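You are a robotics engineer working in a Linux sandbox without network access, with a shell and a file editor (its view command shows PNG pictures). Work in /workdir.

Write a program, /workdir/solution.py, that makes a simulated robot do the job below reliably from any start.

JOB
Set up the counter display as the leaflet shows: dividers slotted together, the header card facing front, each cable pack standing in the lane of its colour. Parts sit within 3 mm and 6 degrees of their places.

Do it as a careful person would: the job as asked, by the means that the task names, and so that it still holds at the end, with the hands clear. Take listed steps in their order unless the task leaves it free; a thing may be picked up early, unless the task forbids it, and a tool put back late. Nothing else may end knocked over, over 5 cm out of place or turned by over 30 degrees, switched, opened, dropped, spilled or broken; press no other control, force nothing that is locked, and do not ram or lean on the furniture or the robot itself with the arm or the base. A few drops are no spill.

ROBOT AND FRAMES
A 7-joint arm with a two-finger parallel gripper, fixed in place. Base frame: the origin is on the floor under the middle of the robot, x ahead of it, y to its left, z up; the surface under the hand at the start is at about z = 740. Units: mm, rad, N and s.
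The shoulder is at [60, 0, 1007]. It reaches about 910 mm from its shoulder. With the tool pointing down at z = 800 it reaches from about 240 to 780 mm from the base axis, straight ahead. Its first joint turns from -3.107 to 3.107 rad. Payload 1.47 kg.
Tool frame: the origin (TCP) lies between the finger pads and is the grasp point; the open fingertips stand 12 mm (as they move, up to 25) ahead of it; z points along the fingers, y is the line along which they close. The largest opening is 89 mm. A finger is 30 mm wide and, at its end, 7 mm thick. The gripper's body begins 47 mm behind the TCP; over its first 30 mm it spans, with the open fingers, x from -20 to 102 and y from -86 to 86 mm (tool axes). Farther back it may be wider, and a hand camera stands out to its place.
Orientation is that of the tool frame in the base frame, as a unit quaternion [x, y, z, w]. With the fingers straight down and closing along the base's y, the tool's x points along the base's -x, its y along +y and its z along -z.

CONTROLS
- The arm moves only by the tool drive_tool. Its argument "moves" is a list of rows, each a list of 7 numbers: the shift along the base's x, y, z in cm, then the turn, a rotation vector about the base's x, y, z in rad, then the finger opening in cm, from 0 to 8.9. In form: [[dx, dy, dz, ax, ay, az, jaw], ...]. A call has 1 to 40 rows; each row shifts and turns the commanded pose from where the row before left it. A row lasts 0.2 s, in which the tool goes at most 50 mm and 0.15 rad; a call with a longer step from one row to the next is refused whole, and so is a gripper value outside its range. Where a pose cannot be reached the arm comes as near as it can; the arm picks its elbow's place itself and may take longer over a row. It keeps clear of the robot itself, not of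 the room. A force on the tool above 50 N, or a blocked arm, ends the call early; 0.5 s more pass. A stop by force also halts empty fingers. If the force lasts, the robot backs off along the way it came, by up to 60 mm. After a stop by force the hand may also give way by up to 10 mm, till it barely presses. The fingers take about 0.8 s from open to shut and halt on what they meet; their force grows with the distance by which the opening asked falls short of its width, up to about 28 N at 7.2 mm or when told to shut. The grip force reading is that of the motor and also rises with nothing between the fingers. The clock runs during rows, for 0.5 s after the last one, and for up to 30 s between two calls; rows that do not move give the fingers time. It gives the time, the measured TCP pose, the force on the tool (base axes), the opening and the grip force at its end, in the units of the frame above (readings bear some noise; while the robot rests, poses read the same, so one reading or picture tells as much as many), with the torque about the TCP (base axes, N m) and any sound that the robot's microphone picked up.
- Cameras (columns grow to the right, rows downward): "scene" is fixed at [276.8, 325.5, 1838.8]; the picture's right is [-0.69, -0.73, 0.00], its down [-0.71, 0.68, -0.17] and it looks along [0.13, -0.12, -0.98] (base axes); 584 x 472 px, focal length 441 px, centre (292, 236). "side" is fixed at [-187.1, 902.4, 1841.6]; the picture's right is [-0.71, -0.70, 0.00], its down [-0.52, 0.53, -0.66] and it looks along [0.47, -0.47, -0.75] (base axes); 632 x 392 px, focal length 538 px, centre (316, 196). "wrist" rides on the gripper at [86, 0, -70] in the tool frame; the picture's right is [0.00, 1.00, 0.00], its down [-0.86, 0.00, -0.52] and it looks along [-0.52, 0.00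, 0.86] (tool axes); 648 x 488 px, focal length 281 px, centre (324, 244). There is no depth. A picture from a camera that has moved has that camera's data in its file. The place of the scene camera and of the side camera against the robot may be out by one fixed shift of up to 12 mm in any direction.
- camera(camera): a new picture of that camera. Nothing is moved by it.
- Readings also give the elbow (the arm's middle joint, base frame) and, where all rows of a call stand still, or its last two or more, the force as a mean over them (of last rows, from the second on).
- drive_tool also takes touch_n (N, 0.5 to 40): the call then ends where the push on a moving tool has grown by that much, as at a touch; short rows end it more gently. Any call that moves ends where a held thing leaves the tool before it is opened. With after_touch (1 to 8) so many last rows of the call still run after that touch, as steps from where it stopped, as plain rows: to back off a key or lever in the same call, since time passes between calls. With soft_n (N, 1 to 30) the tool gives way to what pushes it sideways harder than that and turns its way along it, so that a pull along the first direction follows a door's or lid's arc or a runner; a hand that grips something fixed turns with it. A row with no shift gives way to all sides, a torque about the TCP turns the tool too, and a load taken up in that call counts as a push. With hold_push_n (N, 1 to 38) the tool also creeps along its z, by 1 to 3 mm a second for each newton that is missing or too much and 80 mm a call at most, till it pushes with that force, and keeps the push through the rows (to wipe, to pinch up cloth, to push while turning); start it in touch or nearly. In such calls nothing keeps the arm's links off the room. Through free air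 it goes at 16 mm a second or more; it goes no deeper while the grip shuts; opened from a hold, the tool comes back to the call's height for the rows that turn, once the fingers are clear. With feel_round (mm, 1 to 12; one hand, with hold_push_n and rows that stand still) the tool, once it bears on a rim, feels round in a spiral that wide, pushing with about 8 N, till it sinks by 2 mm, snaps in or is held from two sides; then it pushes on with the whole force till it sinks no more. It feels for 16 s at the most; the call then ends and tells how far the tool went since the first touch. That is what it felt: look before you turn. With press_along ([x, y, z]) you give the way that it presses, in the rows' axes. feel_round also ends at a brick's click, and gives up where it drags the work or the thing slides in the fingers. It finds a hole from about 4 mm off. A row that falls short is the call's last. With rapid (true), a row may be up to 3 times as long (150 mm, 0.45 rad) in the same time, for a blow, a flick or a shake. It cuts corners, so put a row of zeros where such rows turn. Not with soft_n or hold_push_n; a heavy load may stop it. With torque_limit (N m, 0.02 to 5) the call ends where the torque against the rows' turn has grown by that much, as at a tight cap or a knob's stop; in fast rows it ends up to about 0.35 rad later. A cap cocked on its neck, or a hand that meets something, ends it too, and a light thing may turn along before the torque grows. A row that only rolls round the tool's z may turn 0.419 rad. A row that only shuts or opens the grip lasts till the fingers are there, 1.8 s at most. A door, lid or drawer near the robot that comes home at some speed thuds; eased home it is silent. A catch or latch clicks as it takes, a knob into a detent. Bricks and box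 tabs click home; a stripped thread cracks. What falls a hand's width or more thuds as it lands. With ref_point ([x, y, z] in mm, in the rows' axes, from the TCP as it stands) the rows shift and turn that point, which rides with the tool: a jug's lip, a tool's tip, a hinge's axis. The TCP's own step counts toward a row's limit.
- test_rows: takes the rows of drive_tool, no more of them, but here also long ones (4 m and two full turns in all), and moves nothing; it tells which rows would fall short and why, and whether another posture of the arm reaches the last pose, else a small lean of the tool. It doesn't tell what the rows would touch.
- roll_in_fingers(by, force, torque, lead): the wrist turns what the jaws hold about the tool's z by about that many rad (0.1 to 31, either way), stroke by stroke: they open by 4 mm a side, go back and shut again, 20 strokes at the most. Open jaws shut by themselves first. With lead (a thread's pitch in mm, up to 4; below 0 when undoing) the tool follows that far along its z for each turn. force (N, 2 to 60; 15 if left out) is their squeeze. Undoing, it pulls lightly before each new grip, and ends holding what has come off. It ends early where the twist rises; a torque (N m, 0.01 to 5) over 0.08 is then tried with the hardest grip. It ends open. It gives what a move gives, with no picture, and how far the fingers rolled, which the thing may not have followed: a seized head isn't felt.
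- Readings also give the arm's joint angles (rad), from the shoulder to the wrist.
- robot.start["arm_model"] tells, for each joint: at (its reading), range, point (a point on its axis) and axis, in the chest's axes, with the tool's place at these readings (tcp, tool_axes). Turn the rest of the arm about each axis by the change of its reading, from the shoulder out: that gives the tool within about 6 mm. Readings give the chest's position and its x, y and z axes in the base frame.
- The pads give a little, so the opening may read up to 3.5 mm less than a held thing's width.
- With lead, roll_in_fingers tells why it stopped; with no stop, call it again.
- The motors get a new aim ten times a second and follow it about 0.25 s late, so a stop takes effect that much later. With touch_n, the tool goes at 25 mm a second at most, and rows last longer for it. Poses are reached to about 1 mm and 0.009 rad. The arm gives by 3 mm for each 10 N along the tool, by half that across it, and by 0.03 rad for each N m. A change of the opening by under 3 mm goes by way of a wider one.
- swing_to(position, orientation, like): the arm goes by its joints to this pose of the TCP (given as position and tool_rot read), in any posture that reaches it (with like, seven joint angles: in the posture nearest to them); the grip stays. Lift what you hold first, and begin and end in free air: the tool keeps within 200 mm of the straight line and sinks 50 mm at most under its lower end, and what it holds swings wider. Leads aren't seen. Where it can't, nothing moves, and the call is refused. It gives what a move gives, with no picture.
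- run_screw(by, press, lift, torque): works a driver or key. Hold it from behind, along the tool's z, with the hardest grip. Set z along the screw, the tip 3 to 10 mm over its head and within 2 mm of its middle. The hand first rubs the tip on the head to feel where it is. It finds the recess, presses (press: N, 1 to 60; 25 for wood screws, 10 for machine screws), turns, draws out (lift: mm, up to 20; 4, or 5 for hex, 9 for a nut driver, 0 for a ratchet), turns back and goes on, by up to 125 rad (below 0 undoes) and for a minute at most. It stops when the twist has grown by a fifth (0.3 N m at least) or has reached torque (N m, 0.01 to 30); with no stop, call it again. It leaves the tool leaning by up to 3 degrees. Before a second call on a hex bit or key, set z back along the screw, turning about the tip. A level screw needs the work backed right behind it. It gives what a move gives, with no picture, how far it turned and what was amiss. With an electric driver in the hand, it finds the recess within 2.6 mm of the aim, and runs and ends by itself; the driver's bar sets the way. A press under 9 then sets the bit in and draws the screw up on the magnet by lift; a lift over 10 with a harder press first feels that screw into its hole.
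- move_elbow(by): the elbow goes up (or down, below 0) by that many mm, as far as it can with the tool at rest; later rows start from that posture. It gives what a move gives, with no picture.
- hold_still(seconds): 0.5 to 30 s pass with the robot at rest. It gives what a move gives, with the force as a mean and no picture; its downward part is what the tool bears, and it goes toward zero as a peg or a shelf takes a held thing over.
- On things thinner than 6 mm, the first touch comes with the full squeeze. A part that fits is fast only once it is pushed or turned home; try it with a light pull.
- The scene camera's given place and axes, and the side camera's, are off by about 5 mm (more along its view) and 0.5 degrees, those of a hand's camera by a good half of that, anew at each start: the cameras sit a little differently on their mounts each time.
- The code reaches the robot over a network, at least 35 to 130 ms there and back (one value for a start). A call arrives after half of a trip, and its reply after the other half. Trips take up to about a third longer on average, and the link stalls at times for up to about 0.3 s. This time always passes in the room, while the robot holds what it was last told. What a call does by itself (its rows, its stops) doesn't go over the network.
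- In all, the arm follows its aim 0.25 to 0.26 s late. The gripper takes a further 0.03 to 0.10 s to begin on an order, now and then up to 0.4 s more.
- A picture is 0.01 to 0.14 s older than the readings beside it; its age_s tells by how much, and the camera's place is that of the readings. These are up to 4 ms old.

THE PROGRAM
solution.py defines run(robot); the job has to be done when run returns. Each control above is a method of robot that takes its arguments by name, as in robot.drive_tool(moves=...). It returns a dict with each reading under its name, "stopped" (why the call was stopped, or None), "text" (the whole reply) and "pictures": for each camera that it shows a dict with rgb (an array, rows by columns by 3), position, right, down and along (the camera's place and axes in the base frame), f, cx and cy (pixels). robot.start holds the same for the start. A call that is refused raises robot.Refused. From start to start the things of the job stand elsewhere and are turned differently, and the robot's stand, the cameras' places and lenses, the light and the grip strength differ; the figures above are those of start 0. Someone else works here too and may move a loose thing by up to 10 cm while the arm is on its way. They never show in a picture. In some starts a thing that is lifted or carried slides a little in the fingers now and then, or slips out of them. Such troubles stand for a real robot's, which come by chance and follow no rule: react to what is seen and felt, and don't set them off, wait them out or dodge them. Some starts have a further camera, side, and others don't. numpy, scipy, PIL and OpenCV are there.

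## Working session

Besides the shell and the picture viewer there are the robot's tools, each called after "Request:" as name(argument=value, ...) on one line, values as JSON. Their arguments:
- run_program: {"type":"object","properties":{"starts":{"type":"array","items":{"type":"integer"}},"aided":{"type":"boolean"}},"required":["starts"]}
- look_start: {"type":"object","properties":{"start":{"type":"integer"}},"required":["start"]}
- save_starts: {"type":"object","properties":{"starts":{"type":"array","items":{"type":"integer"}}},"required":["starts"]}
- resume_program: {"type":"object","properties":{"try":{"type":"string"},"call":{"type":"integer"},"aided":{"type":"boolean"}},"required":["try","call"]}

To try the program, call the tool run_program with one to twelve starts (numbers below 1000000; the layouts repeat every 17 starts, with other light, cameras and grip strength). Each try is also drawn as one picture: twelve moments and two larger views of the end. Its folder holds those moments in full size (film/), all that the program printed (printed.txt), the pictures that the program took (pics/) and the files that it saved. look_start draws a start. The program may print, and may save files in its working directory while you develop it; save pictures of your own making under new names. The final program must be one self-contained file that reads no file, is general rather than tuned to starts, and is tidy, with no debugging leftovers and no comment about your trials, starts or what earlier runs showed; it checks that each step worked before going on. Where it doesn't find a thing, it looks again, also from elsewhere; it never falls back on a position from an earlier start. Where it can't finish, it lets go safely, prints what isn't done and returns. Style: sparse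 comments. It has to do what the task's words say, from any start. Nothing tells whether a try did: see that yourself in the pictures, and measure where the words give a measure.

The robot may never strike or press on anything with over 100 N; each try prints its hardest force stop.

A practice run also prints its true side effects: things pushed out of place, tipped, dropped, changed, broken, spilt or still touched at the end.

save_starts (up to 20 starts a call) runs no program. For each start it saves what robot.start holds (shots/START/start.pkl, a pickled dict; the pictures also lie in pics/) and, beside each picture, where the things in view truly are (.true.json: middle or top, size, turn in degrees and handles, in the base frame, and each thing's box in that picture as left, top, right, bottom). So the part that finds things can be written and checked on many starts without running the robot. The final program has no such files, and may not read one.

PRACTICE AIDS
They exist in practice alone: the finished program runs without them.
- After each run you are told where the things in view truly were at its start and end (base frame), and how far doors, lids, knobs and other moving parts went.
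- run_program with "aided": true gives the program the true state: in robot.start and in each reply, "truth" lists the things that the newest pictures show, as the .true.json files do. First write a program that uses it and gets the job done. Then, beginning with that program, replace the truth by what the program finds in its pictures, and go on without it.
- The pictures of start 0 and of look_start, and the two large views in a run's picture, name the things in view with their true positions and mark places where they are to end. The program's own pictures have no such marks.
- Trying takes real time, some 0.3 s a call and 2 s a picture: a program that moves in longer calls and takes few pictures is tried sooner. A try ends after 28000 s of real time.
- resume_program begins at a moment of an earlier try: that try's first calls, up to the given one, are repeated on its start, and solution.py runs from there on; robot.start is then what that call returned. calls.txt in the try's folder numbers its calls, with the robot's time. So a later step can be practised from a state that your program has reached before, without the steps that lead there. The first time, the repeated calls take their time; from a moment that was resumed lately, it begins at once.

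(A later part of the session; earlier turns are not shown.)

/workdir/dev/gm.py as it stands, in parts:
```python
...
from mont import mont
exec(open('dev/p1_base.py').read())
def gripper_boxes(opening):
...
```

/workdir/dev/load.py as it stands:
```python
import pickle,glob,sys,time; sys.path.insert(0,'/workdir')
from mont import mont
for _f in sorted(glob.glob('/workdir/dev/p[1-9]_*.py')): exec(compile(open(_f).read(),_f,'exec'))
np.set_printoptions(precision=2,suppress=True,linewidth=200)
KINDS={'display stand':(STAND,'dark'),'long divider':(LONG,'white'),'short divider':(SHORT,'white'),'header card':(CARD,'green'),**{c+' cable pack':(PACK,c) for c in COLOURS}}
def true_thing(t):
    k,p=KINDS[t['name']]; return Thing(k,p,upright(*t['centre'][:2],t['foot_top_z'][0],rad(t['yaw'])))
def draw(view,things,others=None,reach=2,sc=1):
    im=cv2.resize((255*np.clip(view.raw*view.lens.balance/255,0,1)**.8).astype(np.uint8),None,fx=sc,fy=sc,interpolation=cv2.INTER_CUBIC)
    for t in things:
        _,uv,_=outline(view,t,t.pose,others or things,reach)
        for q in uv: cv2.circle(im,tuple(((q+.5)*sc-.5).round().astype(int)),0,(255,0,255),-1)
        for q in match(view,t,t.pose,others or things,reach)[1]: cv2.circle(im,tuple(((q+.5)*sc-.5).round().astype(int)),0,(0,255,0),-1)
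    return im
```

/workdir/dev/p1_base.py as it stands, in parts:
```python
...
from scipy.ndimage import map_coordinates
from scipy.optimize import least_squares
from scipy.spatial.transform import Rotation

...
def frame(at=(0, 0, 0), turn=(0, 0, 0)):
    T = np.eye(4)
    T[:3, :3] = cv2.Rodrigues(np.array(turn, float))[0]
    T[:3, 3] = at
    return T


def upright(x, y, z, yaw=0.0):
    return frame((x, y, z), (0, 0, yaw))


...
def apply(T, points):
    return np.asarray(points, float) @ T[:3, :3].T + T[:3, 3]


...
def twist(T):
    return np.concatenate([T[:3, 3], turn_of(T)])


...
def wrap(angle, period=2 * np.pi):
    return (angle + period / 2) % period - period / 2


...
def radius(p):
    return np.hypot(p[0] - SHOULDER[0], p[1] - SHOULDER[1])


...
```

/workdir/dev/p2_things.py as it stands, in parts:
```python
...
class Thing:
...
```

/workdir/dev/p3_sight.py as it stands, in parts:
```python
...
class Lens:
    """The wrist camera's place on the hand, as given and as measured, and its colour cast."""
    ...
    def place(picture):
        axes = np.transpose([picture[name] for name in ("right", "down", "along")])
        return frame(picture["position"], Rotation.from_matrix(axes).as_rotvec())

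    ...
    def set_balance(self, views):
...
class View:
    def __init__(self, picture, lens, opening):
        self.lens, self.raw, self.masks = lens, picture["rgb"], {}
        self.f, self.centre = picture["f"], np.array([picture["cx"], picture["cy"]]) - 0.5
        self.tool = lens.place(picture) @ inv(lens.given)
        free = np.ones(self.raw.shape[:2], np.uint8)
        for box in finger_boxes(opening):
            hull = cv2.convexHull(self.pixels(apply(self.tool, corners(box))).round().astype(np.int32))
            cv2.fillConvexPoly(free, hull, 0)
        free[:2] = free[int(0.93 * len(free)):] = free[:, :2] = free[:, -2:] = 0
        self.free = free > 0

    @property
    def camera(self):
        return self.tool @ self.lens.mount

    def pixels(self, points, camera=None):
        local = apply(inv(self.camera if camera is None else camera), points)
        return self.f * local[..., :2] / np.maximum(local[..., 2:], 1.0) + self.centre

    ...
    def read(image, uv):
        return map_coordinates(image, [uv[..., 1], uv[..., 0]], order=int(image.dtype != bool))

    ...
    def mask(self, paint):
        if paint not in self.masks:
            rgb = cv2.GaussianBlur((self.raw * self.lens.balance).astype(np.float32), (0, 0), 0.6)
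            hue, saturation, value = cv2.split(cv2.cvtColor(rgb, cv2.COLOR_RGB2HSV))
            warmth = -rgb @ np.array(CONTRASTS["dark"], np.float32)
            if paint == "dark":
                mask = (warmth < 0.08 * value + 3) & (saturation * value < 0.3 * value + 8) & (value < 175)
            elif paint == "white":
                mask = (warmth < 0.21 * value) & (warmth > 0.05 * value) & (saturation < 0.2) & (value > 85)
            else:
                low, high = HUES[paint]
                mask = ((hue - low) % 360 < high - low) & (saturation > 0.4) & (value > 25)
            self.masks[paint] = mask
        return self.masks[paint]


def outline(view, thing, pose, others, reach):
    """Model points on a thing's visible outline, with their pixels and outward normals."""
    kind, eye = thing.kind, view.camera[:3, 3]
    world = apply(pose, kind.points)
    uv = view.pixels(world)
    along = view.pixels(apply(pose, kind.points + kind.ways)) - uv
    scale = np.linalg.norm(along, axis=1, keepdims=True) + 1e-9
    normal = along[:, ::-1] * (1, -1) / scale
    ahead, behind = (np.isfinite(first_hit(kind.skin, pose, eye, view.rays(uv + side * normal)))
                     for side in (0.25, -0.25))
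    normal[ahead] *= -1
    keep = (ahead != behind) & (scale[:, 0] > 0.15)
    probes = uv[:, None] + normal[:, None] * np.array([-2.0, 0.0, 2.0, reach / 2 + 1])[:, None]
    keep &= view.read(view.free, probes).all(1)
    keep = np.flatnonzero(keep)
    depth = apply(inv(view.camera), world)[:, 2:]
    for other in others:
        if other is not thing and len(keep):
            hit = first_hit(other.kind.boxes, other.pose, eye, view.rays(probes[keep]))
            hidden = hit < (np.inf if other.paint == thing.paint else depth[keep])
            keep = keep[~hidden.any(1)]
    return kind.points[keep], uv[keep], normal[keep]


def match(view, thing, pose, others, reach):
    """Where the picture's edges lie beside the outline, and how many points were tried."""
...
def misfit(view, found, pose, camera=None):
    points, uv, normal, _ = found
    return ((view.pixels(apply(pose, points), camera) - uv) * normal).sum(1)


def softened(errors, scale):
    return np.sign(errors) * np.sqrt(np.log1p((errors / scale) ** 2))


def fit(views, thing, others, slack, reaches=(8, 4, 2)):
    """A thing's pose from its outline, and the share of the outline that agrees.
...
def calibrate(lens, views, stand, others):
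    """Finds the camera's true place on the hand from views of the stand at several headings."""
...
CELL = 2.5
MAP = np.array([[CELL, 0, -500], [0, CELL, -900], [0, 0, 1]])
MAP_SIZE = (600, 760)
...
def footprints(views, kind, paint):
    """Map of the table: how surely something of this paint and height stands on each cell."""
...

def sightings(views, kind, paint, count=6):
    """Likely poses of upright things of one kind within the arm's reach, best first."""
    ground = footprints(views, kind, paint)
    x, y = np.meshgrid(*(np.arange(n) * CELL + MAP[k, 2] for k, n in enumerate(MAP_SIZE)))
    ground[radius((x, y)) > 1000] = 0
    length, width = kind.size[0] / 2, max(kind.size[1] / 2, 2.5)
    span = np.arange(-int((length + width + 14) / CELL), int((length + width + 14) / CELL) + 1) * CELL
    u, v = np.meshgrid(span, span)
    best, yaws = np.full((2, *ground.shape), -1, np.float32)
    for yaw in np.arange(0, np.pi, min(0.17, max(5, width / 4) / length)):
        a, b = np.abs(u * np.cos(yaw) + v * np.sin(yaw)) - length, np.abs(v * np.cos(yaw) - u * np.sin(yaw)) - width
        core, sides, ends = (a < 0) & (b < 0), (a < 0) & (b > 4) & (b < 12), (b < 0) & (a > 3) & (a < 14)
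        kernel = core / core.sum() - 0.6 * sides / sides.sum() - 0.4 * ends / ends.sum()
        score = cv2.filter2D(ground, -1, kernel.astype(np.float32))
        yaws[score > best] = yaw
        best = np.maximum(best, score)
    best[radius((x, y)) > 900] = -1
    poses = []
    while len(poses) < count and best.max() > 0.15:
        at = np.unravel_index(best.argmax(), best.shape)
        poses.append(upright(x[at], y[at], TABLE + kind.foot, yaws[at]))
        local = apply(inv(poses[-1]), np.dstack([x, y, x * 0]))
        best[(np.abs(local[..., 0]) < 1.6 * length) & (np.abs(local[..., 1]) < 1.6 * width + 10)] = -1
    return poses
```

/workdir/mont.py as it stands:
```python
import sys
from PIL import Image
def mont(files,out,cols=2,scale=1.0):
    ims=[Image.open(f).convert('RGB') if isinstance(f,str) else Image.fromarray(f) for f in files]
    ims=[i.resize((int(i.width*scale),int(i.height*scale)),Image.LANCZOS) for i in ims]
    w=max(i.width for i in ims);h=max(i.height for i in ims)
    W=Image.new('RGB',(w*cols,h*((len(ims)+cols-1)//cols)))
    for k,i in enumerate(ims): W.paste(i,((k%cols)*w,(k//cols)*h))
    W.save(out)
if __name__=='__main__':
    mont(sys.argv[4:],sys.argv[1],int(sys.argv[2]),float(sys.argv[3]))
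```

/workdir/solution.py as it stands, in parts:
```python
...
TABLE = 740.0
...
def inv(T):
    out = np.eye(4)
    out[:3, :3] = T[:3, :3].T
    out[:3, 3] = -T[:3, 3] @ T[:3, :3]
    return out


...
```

View /tmp/m.png

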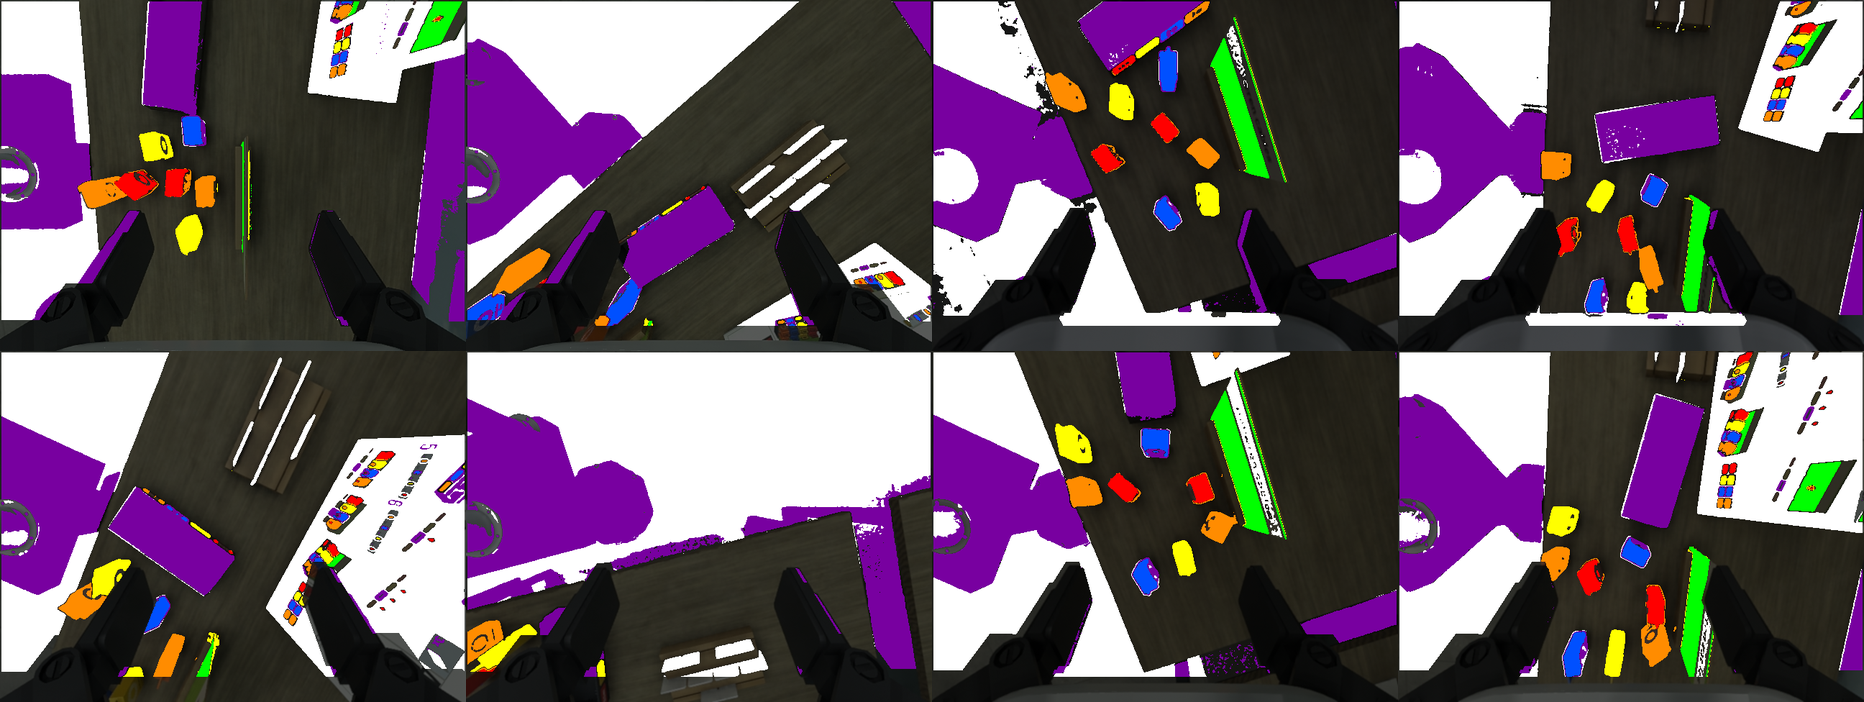

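```bash
cd /workdir; python - <<'E'
import re
p='dev/p3_sight.py'; s=open(p).read()
s=s.replace("(saturation > 0.4) & (value > 25)","(saturation > (0.3 if paint == \"blue\" else 0.4)) & (value > 25)")
s=s.replace("""            cv2.fillConvexPoly(free, hull, 0)
""","""            cv2.fillConvexPoly(free, hull, 0)
        if opening > 8:
            free = cv2.erode(free, np.ones((1, 19 if opening > 70 else 7), np.uint8))
""")
s+='''ROUGH = (6, 6, 1, 0.01, 0.01, 0.1)


def search(views, kind, paint, others):
    """The things of one kind that some views show, surest first."""
    found = []
    for pose in sightings(views, kind, paint):
        turns = (0, np.pi) if kind is CARD else (0,)
        fits = [fit(views, Thing(kind, paint, pose @ upright(0, 0, 0, turn)), others, ROUGH) for turn in turns]
        pose, share = max(fits, key=lambda result: result[1])
        found.append((share, Thing(kind, paint, pose)))
    return sorted(found, key=lambda item: -item[0])


def labels(views, pose):
    """How much of each colour shows at the four labels of a stand's front wall."""
    patch = np.array([(x, -49.7, z) for x in range(-20, 21, 4) for z in range(14, 34, 4)])
    shares = np.zeros((len(LANES), len(COLOURS)))
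    for view in views:
        if apply(inv(pose), view.camera[:3, 3])[1] < -80:
            uv = view.pixels(apply(pose, patch + np.outer(LANES, (1, 0, 0))[:, None]))
            shares += np.transpose([view.read(view.mask(colour) & view.free, uv).mean(1) for colour in COLOURS])
    return shares


'''
open(p,'w').write(s)
E
cat > dev/t2.py <<'E'
exec(open('/workdir/dev/load.py').read())
for f in sys.argv[1:]:
    log,T=pickle.load(open(f,'rb')); t0=time.time()
    lens=Lens(log[0]['pic'],log[0]['pose']); V=[View(l['pic'],lens,l['opening']) for l in log]
    S=[v for v,l in zip(V,log) if l['tag']=='survey']; lens.set_balance(S)
    print(f)
    for name,(kind,paint) in KINDS.items():
        R=search(S,kind,paint,[]); s=f'  {name[:6]}'
        for sh,th in R:
            tr=min(map(true_thing,T[name]),key=lambda t:np.linalg.norm(t.middle-th.middle)); e=twist(inv(tr.pose)@th.pose); d=np.linalg.norm(tr.middle-th.middle)
            yaw=np.degrees(wrap(np.arctan2(*(inv(tr.pose)@th.pose)[1::-1,0]),2*np.pi if kind is CARD else np.pi))
            s+=f' [{sh:.2f} {d:.1f} {yaw:.1f}]' if d<15 else f' x{sh:.2f}'
        print(s,end='' if 'pack' in name and 'oran' not in name or 'stand' in name or 'short' in name else '\n')
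    print('  t',round(time.time()-t0,1))
E
python dev/t2.py runs/007_start{19,22,25,33}/log.pkl
```

```text
runs/007_start19/log.pkl
  displa x0.57 [0.50 5.6 0.3] x0.11 x0.09 x0.08 x0.04  long d [0.74 4.2 -0.1] x0.46 x0.46 x0.44 x0.34 x0.17
  short  x0.74 x0.70 [0.68 6.8 -0.1] x0.65 [0.60 4.9 -0.2] [0.54 6.5 -0.1]  header x0.37
  red ca [0.59 6.0 -0.0] [0.59 6.7 2.9]  yellow [0.71 7.0 -0.7] [0.63 6.2 -0.1] x0.03  blue c [0.70 5.8 -0.7] [0.59 6.1 -1.2] x0.06  orange [0.68 6.5 2.6] [0.63 8.7 4.0]
  t 28.6
runs/007_start22/log.pkl
  displa x0.43 [0.42 9.1 0.8] x0.10 x0.05 x0.03 x0.00  long d x0.83 [0.64 9.3 0.1] x0.39 x0.38 x0.10 x0.02
  short  [0.63 5.8 -0.1] x0.61 [0.50 7.8 -0.1] x0.49 [0.47 5.2 0.4] x0.41  header [0.64 10.2 179.7] [0.62 8.3 179.6] x0.23
  red ca [0.55 6.3 -6.5] [0.47 5.5 -2.3]  yellow [0.69 6.4 -0.4] [0.69 6.4 1.9]  blue c [0.70 6.9 0.9] [0.48 5.3 -6.2] x0.03  orange [0.68 8.5 0.5] [0.60 5.4 -1.8]
  t 25.9
runs/007_start25/log.pkl
  displa [0.58 5.0 0.4] x0.11 x0.03 x0.02 x0.01 x0.00  long d [0.77 5.0 0.0] x0.56 x0.43 x0.03 x0.00 x0.00
  short  [0.77 4.0 0.1] [0.72 5.1 0.2] [0.71 5.4 0.1] x0.66 x0.41 x0.27  header
  red ca [0.75 1.5 -0.2] [0.72 1.3 -0.8]  yellow [0.88 3.4 0.2] [0.70 5.3 -1.4] x0.06 x0.02  blue c [0.75 1.6 -0.7] [0.71 1.8 -2.0] x0.04  orange [0.78 2.1 -0.4] [0.77 3.8 0.7]
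  t 22.0
runs/007_start33/log.pkl
  displa x0.40 [0.40 5.4 -0.2] x0.09 x0.07 x0.03 x0.00  long d [0.69 3.5 0.1] x0.60 x0.54 x0.41 x0.41 x0.01
  short  x0.69 [0.66 2.6 -0.3] x0.66 [0.65 2.4 -0.4] [0.56 3.7 -0.2] x0.52  header [0.67 12.6 -0.5] [0.67 12.8 -0.4] x0.26
  red ca [0.73 3.4 0.0] [0.61 4.8 -1.0] x0.16  yellow [0.78 3.4 -0.3] [0.77 4.7 0.6] x0.27  blue c [0.85 3.9 -0.2] [0.72 6.0 -0.7]  orange [0.76 4.1 -0.8] [0.68 3.1 -0.2]
  t 25.6
```

```bash
cd /workdir; python - <<'E'
p='dev/p3_sight.py'; s=open(p).read()
s=s.replace("""    keep = (ahead != behind) & (scale[:, 0] > 0.15)
""","""    keep = (ahead != behind) & (scale[:, 0] > 0.15) & (kind is not CARD or apply(inv(pose), eye)[1] < -25)
""")
a=s.index('def sightings'); b=s.index('ROUGH =')
s=s[:a]+'''def sightings(views, kind, paint, others, count):
    """Likely poses of upright things of one kind within the arm's reach, with their scores, best first."""
    ground = footprints(views, kind, paint)
    cells = np.dstack(np.meshgrid(*(np.arange(n) * CELL + MAP[k, 2] for k, n in enumerate(MAP_SIZE)), 0.0))
    length, width = kind.size[0] / 2, max(kind.size[1] / 2, 2.5)
    span = np.arange(-int((length + width + 14) / CELL), int((length + width + 14) / CELL) + 1) * CELL
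    u, v = np.meshgrid(span, span)
    best, yaws = np.full((2, *ground.shape), -1, np.float32)
    for yaw in np.arange(0, np.pi, min(0.2, max(5, width / 4) / length)):
        a, b = np.abs(u * np.cos(yaw) + v * np.sin(yaw)) - length, np.abs(v * np.cos(yaw) - u * np.sin(yaw)) - width
        core, sides, ends = (a < 0) & (b < 0), (a < 0) & (b > 4) & (b < 12), (b < 0) & (a > 3) & (a < 14)
        kernel = core / core.sum() - 0.6 * sides / sides.sum() - 0.4 * ends / ends.sum()
        score = cv2.filter2D(ground, -1, kernel.astype(np.float32))
        yaws[score > best] = yaw
        best = np.maximum(best, score)

    def rule_out(pose, size, along, across):
        local = np.abs(apply(inv(pose), cells))
        best[(local[..., 0] < size[0] / 2 + along) & (local[..., 1] < size[1] / 2 + across)] = -1

    best[radius(cells.T).T > 900] = -1
    for other in others:
        rule_out(other.pose, other.kind.size, 10, 10)
    found = []
    while len(found) < count and best.max() > 0.12:
        at = np.unravel_index(best.argmax(), best.shape)
        found.append((float(best[at]), upright(*cells[at][:2], TABLE + kind.foot, yaws[at])))
        rule_out(found[-1][1], kind.size, 0.6 * length, 0.6 * width + 12)
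    return found


'''+s[b:]
a=s.index('def search'); b=s.index('def labels')
s=s[:a]+'''def search(views, kind, paint, others, count=5):
    """The things of one kind that some views show apart from the others, surest first."""
    found = []
    for score, pose in sightings(views, kind, paint, others, count):
        turns = (0, np.pi) if kind is CARD else (0,)
        fits = [fit(views, Thing(kind, paint, pose @ upright(0, 0, 0, turn)), others, ROUGH) for turn in turns]
        pose, share = max(fits, key=lambda result: result[1])
        found.append((score, share, Thing(kind, paint, pose)))
    return sorted(found, key=lambda item: -item[0] * item[1])


'''+s[b:]
open(p,'w').write(s)
E
cat >> dev/load.py <<'E'
def boot(log):
    lens=Lens(log[0]['pic'],log[0]['pose']); V=[View(l['pic'],lens,l['opening']) for l in log]
    S=[v for v,l in zip(V,log) if l['tag']=='survey']; C=[v for v,l in zip(V,log) if l['tag']=='stand']; lens.set_balance(S)
    R=search(S,STAND,'dark',[],3); st=R[0][2]
    L=[labels(C,st.pose@upright(0,0,0,t)) for t in (0,np.pi)]; k=int(np.argmax([x.max(1).sum() for x in L])); st.pose=st.pose@upright(0,0,0,k*np.pi)
    calibrate(lens,C+S,st,[])
    return lens,V,S,C,st,R,L,k
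E
cat > dev/t2.py <<'E'
exec(open('/workdir/dev/load.py').read())
for f in sys.argv[1:]:
    log,T=pickle.load(open(f,'rb')); t0=time.time()
    lens,V,S,C,st,R,L,k=boot(log)
    e=twist(inv(true_thing(T['display stand'][0]).pose)@st.pose)
    print(f[9:16],[(round(a,2),round(float(b),2)) for a,b,_ in R],'lab',L[k].argmax(1),L[k].max(1),L[1-k].max(),'err',e[:3],np.degrees(e[5]).round(2),'mount',lens.mount[:3,3],twist(inv(lens.given)@lens.mount)[3:]*1000,round(time.time()-t0,1))
    known=[st]
    for name,(kind,paint) in list(KINDS.items())[1:]:
        R=search(S+[v for v,l in zip(V,log) if l['tag']=='cardfront' and kind is CARD],kind,paint,known); s=f'  {name[:4]}'
        for sc,sh,th in R:
            tr=min(map(true_thing,T[name]),key=lambda t:np.linalg.norm(t.middle-th.middle)); e=twist(inv(tr.pose)@th.pose); d=np.linalg.norm(tr.middle-th.middle)
            yaw=np.degrees(wrap(np.arctan2(*(inv(tr.pose)@th.pose)[1::-1,0]),2*np.pi if kind is CARD else np.pi))
            s+=f' [{sc*100:.0f}/{sh*100:.0f} {d:.1f} {yaw:.0f}]' if d<15 else f' x{sc*100:.0f}/{sh*100:.0f}'
        known+=[r[2] for r in R[:len(T[name])]]
        print(s,end='\n' if 'oran' in name or 'head' in name else '')
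E
python dev/t2.py runs/007_start{19,22,25,33}/log.pkl > /tmp/a & python dev/t2.py runs/007_start{17,20,24,27,30}/log.pkl > /tmp/b; wait; cat /tmp/a /tmp/b
```

```text
start19 [(0.81, 0.5), (0.57, 0.57), (0.47, 0.04)] lab [0 1 2 3] [0.75 1.   0.8  0.64] 0.0 err [-1.13 -1.29  3.49] 0.03 mount [ 82.99  -1.29 -68.57] [-2.17  1.3   2.51] 16.2
  long [82/76 0.7 -0] x61/53 x51/46 x52/42 x52/18  shor [89/70 2.1 -0] [82/69 3.2 -0] [89/59 2.5 -1] x73/32 x64/13  head [73/45 5.2 0] [22/29 7.5 4] x24/8 x15/11 x15/10
  red  [78/73 2.9 1] [65/74 2.8 -0]  yell [86/88 2.8 -1] [61/76 3.5 -0] x13/20 x16/4  blue [85/82 3.0 -0] [73/81 3.0 -1] x16/6  oran [89/88 3.6 0] [79/87 4.1 0]
start22 [(0.85, 0.42), (0.57, 0.43), (0.52, 0.1)] lab [0 1 2 3] [0.51 1.87 0.73 1.04] 0.0 err [-0.65  3.   -6.7 ] 0.51 mount [ 88.38  -1.27 -69.66] [-5.46 -3.32  5.36] 11.3
  long x54/82 [62/67 8.4 0] x61/39 x61/38 x50/2  shor [85/62 5.7 -0] [65/49 4.7 0] [63/49 8.0 0] x59/46 x67/41  head [43/48 6.5 -0] [29/25 6.4 -3] x17/24 x17/18 x23/9
  red  [63/60 5.3 -2] [63/56 7.1 -4]  yell [78/76 7.5 2] [59/66 5.0 0] x13/23 x15/11 x14/4  blue [73/74 8.0 1] [57/54 6.7 2] x18/2  oran [79/83 7.4 1] [73/71 6.8 -0]
start25 [(0.8, 0.58), (0.48, 0.01), (0.52, 0.0)] lab [0 1 2 3] [0.71 1.   0.76 0.67] 0.0 err [-1.59  0.38  4.14] 0.15 mount [ 86.04   4.77 -68.68] [-2.4  -5.07  3.14] 15.7
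  long [90/77 4.5 -0] x64/54 x52/3 x51/1 x51/0  shor [93/78 4.7 -0] [88/72 4.3 -0] [88/72 4.4 -0] x71/41 x69/21  head [71/46 4.7 0] [23/24 12.4 5] x23/12 x17/10 x21/6
  red  [66/72 1.4 -1] [61/73 1.4 -0]  yell [80/85 3.4 -0] [59/72 5.6 -1] x17/28 x16/9 x30/2  blue [83/73 1.6 -2] [69/76 1.7 -1] x14/19 x14/14 x21/4  oran [83/80 2.8 -1] [58/82 4.0 1] x16/25 x12/7
start33 [(0.89, 0.4), (0.58, 0.4), (0.5, 0.09)] lab [0 1 2 3] [0.58 1.   0.71 0.65] 0.0 err [1.64 2.61 1.39] 0.06 mount [ 90.48   0.65 -69.71] [-5.26 -0.34 -3.  ] 13.5
  long [86/70 2.5 0] x58/61 x64/48 x64/41 x51/1  shor [89/66 1.6 -0] [80/65 1.5 -0] [90/58 2.4 -0] x75/35 x81/0  head [62/45 7.1 0] [26/45 6.2 1] [25/27 12.6 -6] x17/21 x17/7
  red  [78/71 2.3 1] [70/57 3.5 -0] x20/17  yell [85/76 3.2 0] [78/75 3.5 1] x19/27 x14/15 x15/1  blue [81/90 1.8 0] [72/69 4.9 -0] x14/4  oran [80/73 3.0 -1] [67/72 1.1 -0] x13/17 x13/9
start17 [(0.9, 0.61), (0.59, 0.55), (0.52, 0.06)] lab [0 1 2 3] [0.71 1.   0.73 0.69] 0.0 err [ 1.25 -2.06 -3.37] 0.56 mount [ 86.73  -1.2  -66.76] [-10.3   -1.67   1.84] 12.8
  long [88/78 4.7 0] x66/44 x56/41 x63/35 x53/23  shor [85/69 5.2 0] [94/60 5.5 -0] [82/68 5.2 -0] x71/13 x74/0  head x40/27 x14/61 x19/13 x21/10 x19/12
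  red  [53/68 4.6 -0] [46/68 6.2 -1] x22/10 x16/7  yell [78/90 5.6 0] [75/85 3.0 -1] x13/20  blue [64/65 5.9 1] [57/72 6.5 3]  oran [72/77 5.2 2] [55/80 5.6 -0] x13/8
start20 [(0.95, 0.48), (0.55, 0.58), (0.5, 0.08)] lab [0 1 2 3] [0.4  0.58 0.6  0.64] 0.0 err [ 0.6  -1.36 -1.31] -0.16 mount [ 83.65  -3.49 -69.18] [-0.59 -0.63 -1.92] 12.5
  long [89/84 1.0 -0] x62/62 x58/46 x53/17 x50/3  shor [84/74 1.7 -0] [84/69 2.1 -0] [85/64 3.5 -0] x80/2 x73/0  head [57/47 3.6 -0] [20/45 3.3 1] x17/20 x18/17 x16/7
  red  [83/71 3.7 -0] [69/65 3.9 -1] x14/18  yell [81/82 3.5 -1] [71/85 2.9 1]  blue [88/89 6.3 0] [66/73 4.2 1] x13/6  oran [82/85 2.5 -0] [76/78 3.4 0]
start24 [(0.93, 0.52), (0.51, 0.46), (0.44, 0.02)] lab [0 1 2 3] [0.85 1.69 1.13 1.13] 0.0 err [0.81 0.13 2.66] 0.49 mount [ 88.07   3.79 -70.78] [ 0.3  -0.46 -0.15] 19.0
  long [79/78 2.8 0] x54/81 x60/72 x56/56 x57/46  shor [79/70 3.0 0] [79/68 3.3 -0] [76/69 3.1 0] x69/52 x68/39  head [77/46 4.3 -0] [26/19 13.3 4] x17/12 x18/11 x22/4
  red  [89/79 2.3 0] [58/66 1.7 1] x23/5  yell [80/79 2.8 -1] [64/83 3.7 1] x19/6 x12/1  blue [82/87 1.9 -1] [84/76 2.2 -1] x16/9  oran [72/97 1.7 -1] [69/78 3.1 -1]
start27 [(0.88, 0.43), (0.49, 0.01), (0.48, 0.0)] lab [0 1 2 3] [0.71 1.   0.89 0.67] 0.0 err [-1.44  0.37  1.17] -0.11 mount [ 88.52   0.85 -67.84] [7.   0.99 1.76] 13.2
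  long [86/73 3.6 -0] x63/55 x54/59 x52/36 x51/2  shor [86/69 3.2 -0] [88/67 1.6 0] [92/59 2.3 -0] x73/5 x81/0  head [74/51 5.3 0] [24/27 11.5 5] x21/19 x21/8 x14/6
  red  [85/82 1.6 -0] [68/70 2.3 0] x13/24  yell [84/84 1.7 -0] [64/79 2.1 1] x20/20 x12/24 x14/4  blue [77/81 1.9 0] [82/74 3.0 -2] x13/11 x19/5 x14/0  oran [86/86 1.6 -1] [77/92 1.6 1] x12/19
start30 [(0.85, 0.5), (0.5, 0.43), (0.51, 0.01)] lab [0 1 2 3] [0.47 0.75 0.6  0.51] 0.0 err [ 0.27 -0.83  1.26] 0.38 mount [ 87.29   0.15 -69.4 ] [ 2.5  -5.06  4.96] 7.1
  long [84/78 1.1 -0] x54/92 x61/57 x52/41 x52/39  shor [85/70 1.7 0] [84/67 1.5 0] [89/63 1.7 0] x67/45 x71/12  head [65/40 3.0 -0] [24/26 11.0 5] x16/21 x19/13 x14/7
  red  [76/70 3.1 1] [64/75 1.7 1] x16/19  yell [86/94 3.0 -0] [66/76 2.5 1] x12/23 x19/8  blue [79/86 1.3 -0] [65/82 0.7 -0] x19/8  oran [85/84 0.8 -1] [69/86 1.5 -0] x15/9 x19/4
```

```bash
cd /workdir; python - <<'E'
p='dev/p3_sight.py'; s=open(p).read()
a=s.index('def softened'); b=s.index('CELL = ')
s=s[:a]+'''def solve(errors, x, scale):
    """Robust least squares on outline errors; the unknowns are in units of their expected size."""
    for _ in range(4):
        parts = errors(x)
        now = np.concatenate(parts)
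        trust = np.concatenate([np.full(len(part), min(1.0, 60 / (len(part) + 1))) for part in parts])
        weight = trust / (scale ** 2 + now ** 2)
        slopes = np.array([(np.concatenate(errors(x + 1e-3 * unit)) - now) / 1e-3 for unit in np.eye(len(x))])
        x = x - np.linalg.solve((slopes * weight) @ slopes.T + np.eye(len(x)), slopes @ (weight * now) + x)
    return x


def fit(views, thing, others, slack, reaches=(8, 4, 2, 2)):
    """A thing's pose from its outline, and the share of the outline that agrees.

    `slack` is how far each of its three shifts and turns may be from the pose it has.
    """
    pivot = frame((0, 0, thing.kind.size[2] / 2))

    def posed(x):
        return thing.pose @ pivot @ frame(*(x * slack).reshape(2, 3)) @ inv(pivot)

    def errors(x):
        pose = posed(x)
        return [misfit(view, edges, pose) for view, edges in zip(views, found)]

    x, slack = np.zeros(6), np.array(slack, float)
    for reach in reaches:
        found = [match(view, thing, posed(x), others, reach) for view in views]
        x = solve(errors, x, reach / 4)
    agree = (np.abs(np.concatenate(errors(x))) < 1.2).sum()
    return posed(x), agree / max(sum(edges[3] for edges in found), 20)


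def calibrate(lens, views, stand, others):
    """Finds the camera's true place on the hand from views of the stand at several headings."""
    slack = np.concatenate([[5, 5, 0.7, 0.002, 0.002, 0.05], [2.5] * 3 + [0.006] * 3,
                            ([0.5] * 3 + [0.001] * 3) * len(views)])
    start = stand.pose

    def frames(x):
        return [frame(*part) for part in (x * slack).reshape(-1, 2, 3)]

    def errors(x):
        moved, mount, *noise = frames(x)
        return [misfit(view, edges, start @ moved, view.tool @ off @ lens.given @ mount)
                for view, edges, off in zip(views, found, noise)]

    x = np.zeros(len(slack))
    for reach in (12, 6, 3, 2):
        found = [match(view, stand, stand.pose, others, reach) for view in views]
        x = solve(errors, x, reach / 4)
        moved, mount = frames(x)[:2]
        stand.pose, lens.mount = start @ moved, lens.given @ mount


'''+s[b:]
s=s.replace("ROUGH = (6, 6, 1, 0.01, 0.01, 0.1)","ON_TABLE = (6, 6, 0, 0, 0, 0.1)").replace("others, ROUGH)","others, ON_TABLE)")
open(p,'w').write(s)
p='dev/p1_base.py'; s=open(p).read()
s=s.replace("from scipy.optimize import least_squares\n","from scipy.optimize import least_squares\n")
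open(p,'w').write(s)
E
cat > dev/t3.py <<'E'
exec(open('/workdir/dev/load.py').read())
ims=[]
for f in sys.argv[1:]:
    log,T=pickle.load(open(f,'rb')); t0=time.time()
    lens,V,S,C,st,R,L,k=boot(log)
    e=twist(inv(true_thing(T['display stand'][0]).pose)@st.pose)
    print(f[9:16],'err',e[:3],np.degrees(e[5]).round(2),'mount',lens.mount[:3,3],lens.given[:3,3],twist(inv(lens.given)@lens.mount)[3:]*1000,round(time.time()-t0,1))
    r=[fit([v],st,[],(3,3,1,.003,.003,.02)) for v in C]
    print('   ',*[f"{twist(inv(st.pose)@p)[[0,1,2,5]]*(1,1,1,120)} {sh:.2f}" for p,sh in r])
    th=[st]+[true_thing(t) for k in T if k in KINDS and 'stand' not in k for t in T[k]]
    if len(ims)<4: ims+=[draw(C[0],[st],th,sc=1.5),draw(S[3],th,sc=1.5)]
mont(ims,'/tmp/m.png',2,1)
E
python dev/t3.py runs/007_start{22,25,19,33,17,20,24,27,30}/log.pkl
```

```text
start22 err [-0.69  1.95 -0.59] 0.45 mount [ 88.46  -1.45 -76.18] [ 84.41  -1.98 -70.02] [-2.79 -3.02  6.72] 5.7
    [-0.23 -0.37 -0.17  0.13] 0.38 [ 0.72 -0.49  0.3  -0.21] 0.38 [ 0.18  0.45 -0.32  0.3 ] 0.43 [-0.09  0.7  -0.96 -0.4 ] 0.41
start25 err [-1.49 -0.1   0.38] 0.3 mount [ 85.84   4.25 -65.14] [ 86.71   2.57 -69.81] [-2.69 -3.26  0.88] 6.5
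    [ 0.24 -0.11  0.2  -0.04] 0.94 [-0.01 -0.01 -0.07  0.  ] 0.75 [ 0.18  0.11  0.47 -0.03] 0.65 [-0.33  0.02 -0.21  0.06] 0.71
start19 err [-1.7  -1.52  0.35] 0.14 mount [ 83.1   -1.53 -65.62] [ 86.42  -2.02 -69.24] [-3.3   2.36  0.77] 7.6
    [ 0.09  0.39 -0.4  -0.02] 0.83 [-0.49  0.03  0.51  0.06] 0.92 [-0.16 -0.27 -0.06 -0.04] 0.47 [ 0.26  0.31  0.18 -0.26] 0.96
start33 err [ 1.49  0.89 -0.11] -0.08 mount [ 90.21   0.41 -69.56] [ 86.98   1.22 -69.67] [-4.57  1.4  -0.  ] 7.0
    [-0.11  0.28 -0.47  0.08] 0.37 [-0.18 -0.12  0.03 -0.16] 0.90 [-0.21 -0.15 -0.1  -0.09] 0.35 [ 0.13 -0.19  0.05  0.15] 0.95
start17 err [ 1.04 -2.24 -0.61] 0.55 mount [ 85.94  -0.95 -70.69] [ 84.14  -1.21 -71.61] [-5.75 -2.21  1.65] 6.4
    [-0.22  0.21 -0.6  -0.  ] 0.67 [-0.92  0.1   0.64  0.01] 0.95 [-0.28 -0.13 -0.34 -0.09] 0.39 [ 0.18 -0.05 -0.28 -0.03] 0.93
start20 err [ 0.96 -1.4  -0.23] -0.22 mount [ 84.02  -3.04 -70.32] [ 84.56   1.08 -70.66] [-1.15 -2.17 -1.59] 6.9
    [ 0.24  0.15 -0.81 -0.09] 0.63 [-0.77  0.02  0.09 -0.13] 0.96 [-0.33 -0.3  -0.36 -0.01] 0.40 [-0.1  -0.04 -0.06 -0.11] 0.95
start24 err [0.75 0.93 0.45] 0.52 mount [ 88.38   3.69 -67.78] [ 87.06   0.97 -69.75] [-2.27 -0.31 -1.09] 6.5
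    [ 0.24  0.23 -0.34 -0.28] 0.45 [-0.26 -0.61  0.19  0.12] 0.38 [ 0.3  -0.23  0.16 -0.25] 0.40 [ 0.11  0.78 -0.65  0.3 ] 0.41
start27 err [-1.49  0.1   0.2 ] -0.09 mount [ 88.63   0.94 -66.93] [ 87.94   0.44 -69.15] [6.37 1.05 1.26] 5.7
    [ 0.17  0.32 -0.29 -0.07] 0.97 [ 0.17  0.13 -0.24  0.03] 0.82 [-0.21 -0.39 -0.26  0.09] 0.99 [-0.01 -0.26 -0.08 -0.03] 0.80
start30 err [ 0.41 -0.77  0.41] 0.39 mount [ 87.59   0.04 -68.66] [ 87.64   1.03 -69.68] [ 1.56 -4.49  4.86] 6.3
    [-0.19 -0.22 -0.73 -0.06] 0.91 [-0.11 -0.18 -0.11  0.03] 0.92 [ 0.29 -0.04 -0.08 -0.09] 0.76 [ 0.52 -0.37  0.12 -0.06] 0.96
```

View /tmp/m.png

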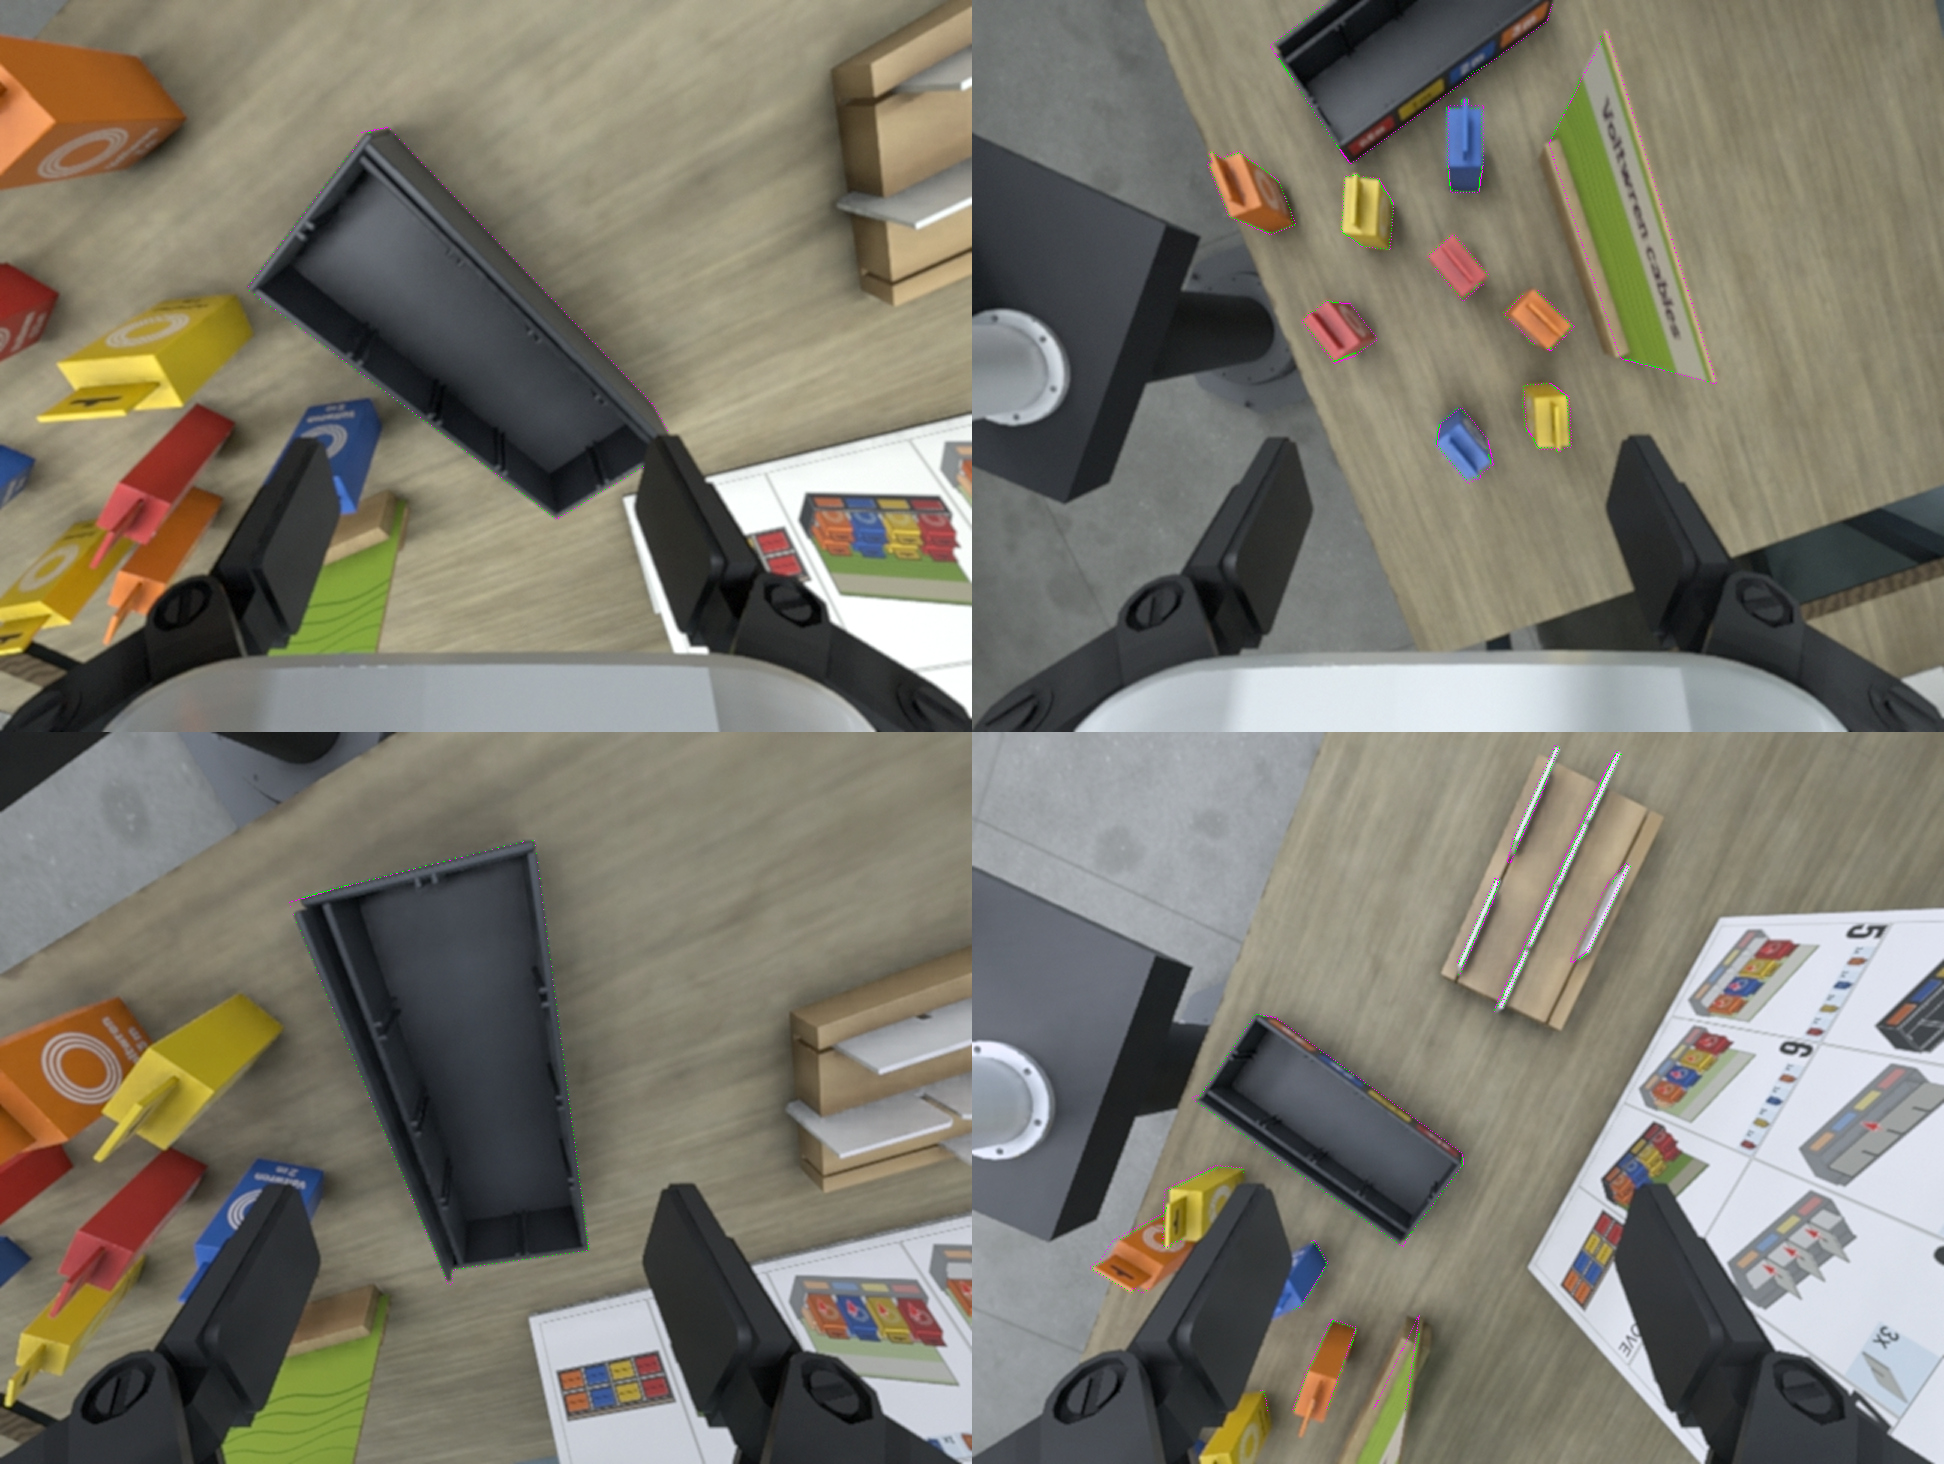

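```bash
cd /workdir; cat > dev/t4.py <<'E'
exec(open('/workdir/dev/load.py').read())
for f in sys.argv[1:]:
    log,T=pickle.load(open(f,'rb'))
    lens,V,S,C,st,R,L,k=boot(log)
    tr=true_thing(T['display stand'][0])
    p,sh=fit(C,st,[],(3,3,2,.01,.01,.02)); e=twist(inv(st.pose)@p)
    print(f[9:16],'stand world err',(st.pose-tr.pose)[:2,3],'tilt mrad world',(st.pose[:3,:3]@e[3:])[:2]*1000, 'at', tr.pose[:2,3])
    th=[true_thing(t) for k in T if k in KINDS for t in T[k]]
    s='   '
    for v,l in zip(V,log):
        if 'divider' in l['tag']:
            c=min([t for t in th if t.kind.name==l['tag']],key=lambda t:abs(apply(inv(v.tool),t.middle)[1])*10+np.linalg.norm(t.middle-v.tool[:3,3]))
            p,sh=fit([v],c,th,(3,3,0,0,0,.02)); s+=f"{(p-c.pose)[:2,3]} {twist(inv(c.pose)@p)[5]*1000:.0f} {sh:.2f} | "
        if 'pack' in l['tag']:
            c=min([t for t in th if t.kind is PACK],key=lambda t:np.linalg.norm(t.middle-v.tool[:3,3]))
            p,sh=fit([v],c,th,(3,3,0,0,0,.05)); s+=f"P{(p-c.pose)[:2,3]} {sh:.2f} | "
    print(s)
E
python dev/t4.py runs/007_start{22,25,19,33}/log.pkl > /tmp/a & python dev/t4.py runs/007_start{17,20,24,27,30}/log.pkl > /tmp/b; wait; cat /tmp/a /tmp/b
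```

```text
start22 stand world err [-2.02  0.44] tilt mrad world [-2.07 -2.15] at [343. 486.]
   [-0.6   0.07] -0 1.00 | [-1.74  1.02] 2 1.00 | [-0.71  0.  ] -2 0.87 | [-1.44  0.17] 7 1.00 | P[-1.29  2.02] 0.67 | P[0.   0.25] 0.62 | 
start25 stand world err [ 1.48 -0.21] tilt mrad world [ 0.49 -1.05] at [412. 135.]
   [ 2.12 -0.4 ] 1 1.00 | [ 1.91 -1.69] 3 0.93 | [ 2.26 -0.13] 0 0.90 | [ 1.88 -0.43] -2 0.93 | P[3.04 0.64] 0.74 | P[3.02 0.49] 0.68 | P[ 2.74 -0.68] 0.81 | 
start19 stand world err [-1.3   1.87] tilt mrad world [-1.92  1.31] at [444. 258.]
   [-1.63  0.98] -1 0.93 | [-2.75  0.89] 0 0.94 | [-1.72 -0.75] -0 0.87 | [-1.38  1.02] -0 0.99 | P[-0.96  1.57] 0.77 | P[-0.41  2.05] 0.71 | P[-0.41  2.04] 0.83 | 
start33 stand world err [ 1.57 -0.74] tilt mrad world [-0.49  1.16] at [321. 513.]
   [0.86 0.15] 0 0.99 | [-0.17 -0.04] 4 1.00 | [ 1.36 -0.44] 4 0.90 | [ 0.79 -0.95] -3 1.00 | P[ 2.41 -0.05] 0.77 | P[ 2.97 -0.92] 0.63 | P[-0.03 -0.73] 0.77 | 
start17 stand world err [-2.14 -1.23] tilt mrad world [-1.13  1.01] at [491. 271.]
   P[-0.87 -1.97] 0.64 | P[-0.7  -0.58] 0.77 | P[-1.02 -1.  ] 0.77 | 
start20 stand world err [-0.37 -1.66] tilt mrad world [-3.59  3.47] at [220. 467.]
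   [-2.33 -0.41] -1 0.98 | [-1.17 -1.32] -1 1.00 | [-1.75 -1.45] -3 0.91 | [-0.98 -1.99] 3 1.00 | P[ 0.6  -1.25] 0.68 | P[ 0.57 -0.75] 0.77 | P[ 0.39 -1.02] 0.81 | 
start24 stand world err [ 1.16 -0.28] tilt mrad world [ 0.6  -1.91] at [452. 158.]
   [ 1.16 -0.88] 3 1.00 | [ 0.66 -2.94] -0 0.99 | [ 1.16 -0.65] 1 0.91 | [ 0.66 -0.64] -1 0.91 | P[ 2.14 -0.81] 0.76 | P[ 2.78 -0.91] 0.59 | P[2.55 0.85] 0.79 | 
start27 stand world err [1.28 0.78] tilt mrad world [2.76 1.42] at [310. 370.]
   [1.24 1.27] -1 1.00 | [1.4  0.22] -3 0.98 | [1.66 1.  ] -2 0.93 | [1.6  0.32] -1 0.92 | P[2.6  2.21] 0.75 | P[2.73 1.66] 0.79 | P[2.55 0.23] 0.77 | 
start30 stand world err [0.87 0.1 ] tilt mrad world [3.17 5.27] at [432. 202.]
   [ 1.04 -0.32] -1 1.00 | [ 0.82 -2.33] -0 0.98 | [ 1.41 -0.24] 2 0.89 | [ 1.11 -0.41] -1 0.94 | P[ 2.5  -0.04] 0.78 | P[2.58 0.84] 0.69 | P[ 2.33 -0.59] 0.77 | 
```

```bash
cd /workdir; cat > dev/t5.py <<'E'
exec(open('/workdir/dev/load.py').read())
for f in sys.argv[1:]:
    log,T=pickle.load(open(f,'rb'))
    A=[];b=[]
    for l in log:
        A.append(np.hstack([l['pose'][:3,:3],np.eye(3)])); b.append(np.array(l['pic']['position'])-l['pose'][:3,3])
    x=np.linalg.lstsq(np.vstack(A),np.hstack(b),rcond=None)[0]; r=np.vstack(A)@x-np.hstack(b)
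    M=np.array([twist(inv(l['pose'])@Lens.place(l['pic'])) for l in log])
    print(f[5:16],'mount',x[:3],'world',x[3:],'rms',r.std().round(2),'rot',M[:,3:].mean(0).round(4).tolist(),M[:,3:].std(0)*1000)
E
python dev/t5.py runs/007_start{22,25,19,33,17,20}/log.pkl runs/009*/log.pkl runs/010_start3[45]/log.pkl; cat start0/pics/000_wrist.json; python -c "
import pickle
l=pickle.load(open('/workdir/runs/007_start19/log.pkl','rb'))[0][0]['pic']; print({k:v for k,v in l.items() if k!='rgb'})"
```

```text
007_start22 mount [ 85.76  -0.06 -68.57] world [-1.49  0.55  0.4 ] rms 0.32 rot [-0.4254, -0.4267, 1.5293] [1.77 1.99 0.92]
007_start25 mount [ 86.28   0.14 -69.55] world [ 2.06 -0.41  0.38] rms 0.33 rot [-0.426, -0.4262, 1.5285] [1.08 1.16 1.72]
007_start19 mount [ 86.35   0.   -69.49] world [-1.3   1.54  0.36] rms 0.34 rot [-0.425, -0.4258, 1.5273] [1.1  1.16 1.26]
007_start33 mount [ 86.35  -0.08 -69.62] world [ 1.23 -0.76  0.29] rms 0.46 rot [-0.4262, -0.4262, 1.528] [1.27 1.06 1.46]
007_start17 mount [ 86.28  -0.07 -70.42] world [-2.12 -0.18 -0.37] rms 0.23 rot [-0.4259, -0.4258, 1.5268] [1.5  1.78 1.21]
007_start20 mount [ 86.3   -0.1  -69.98] world [-0.55 -1.83 -0.11] rms 0.22 rot [-0.426, -0.4253, 1.5283] [0.93 1.18 1.12]
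009_start19 mount [ 86.2   -0.01 -69.99] world [-1.28  1.53 -0.04] rms 0.23 rot [-0.426, -0.4255, 1.5275] [1.01 1.08 0.89]
010_start34 mount [ 86.26  -0.02 -70.02] world [ 1.54  1.63 -0.12] rms 0.25 rot [-0.4266, -0.4253, 1.5269] [1.4  1.28 0.99]
010_start35 mount [ 86.28   0.   -69.68] world [ 1.71 -1.12  0.29] rms 0.25 rot [-0.4257, -0.4259, 1.529] [1.06 1.1  0.98]
{"position": [351.4, 74.3, 1087.1], "right": [-0.0002, 1.0, -0.0014], "down": [0.8554, 0.0009, 0.518], "along": [0.518, -0.001, -0.8554], "f": 280.7, "cx": 324.0, "cy": 244.0, "age_s": 0.022}{'position': array([ 415.4, -349.4, 1197.5]), 'right': array([ 6.404e-01, -7.680e-01, -4.000e-04]), 'down': array([-0.7636, -0.6368,  0.1063]), 'along': array([-0.0819, -0.0679, -0.9944]), 'f': 280.7, 'cx': 324.0, 'cy': 244.0, 'age_s': 0.024}
```

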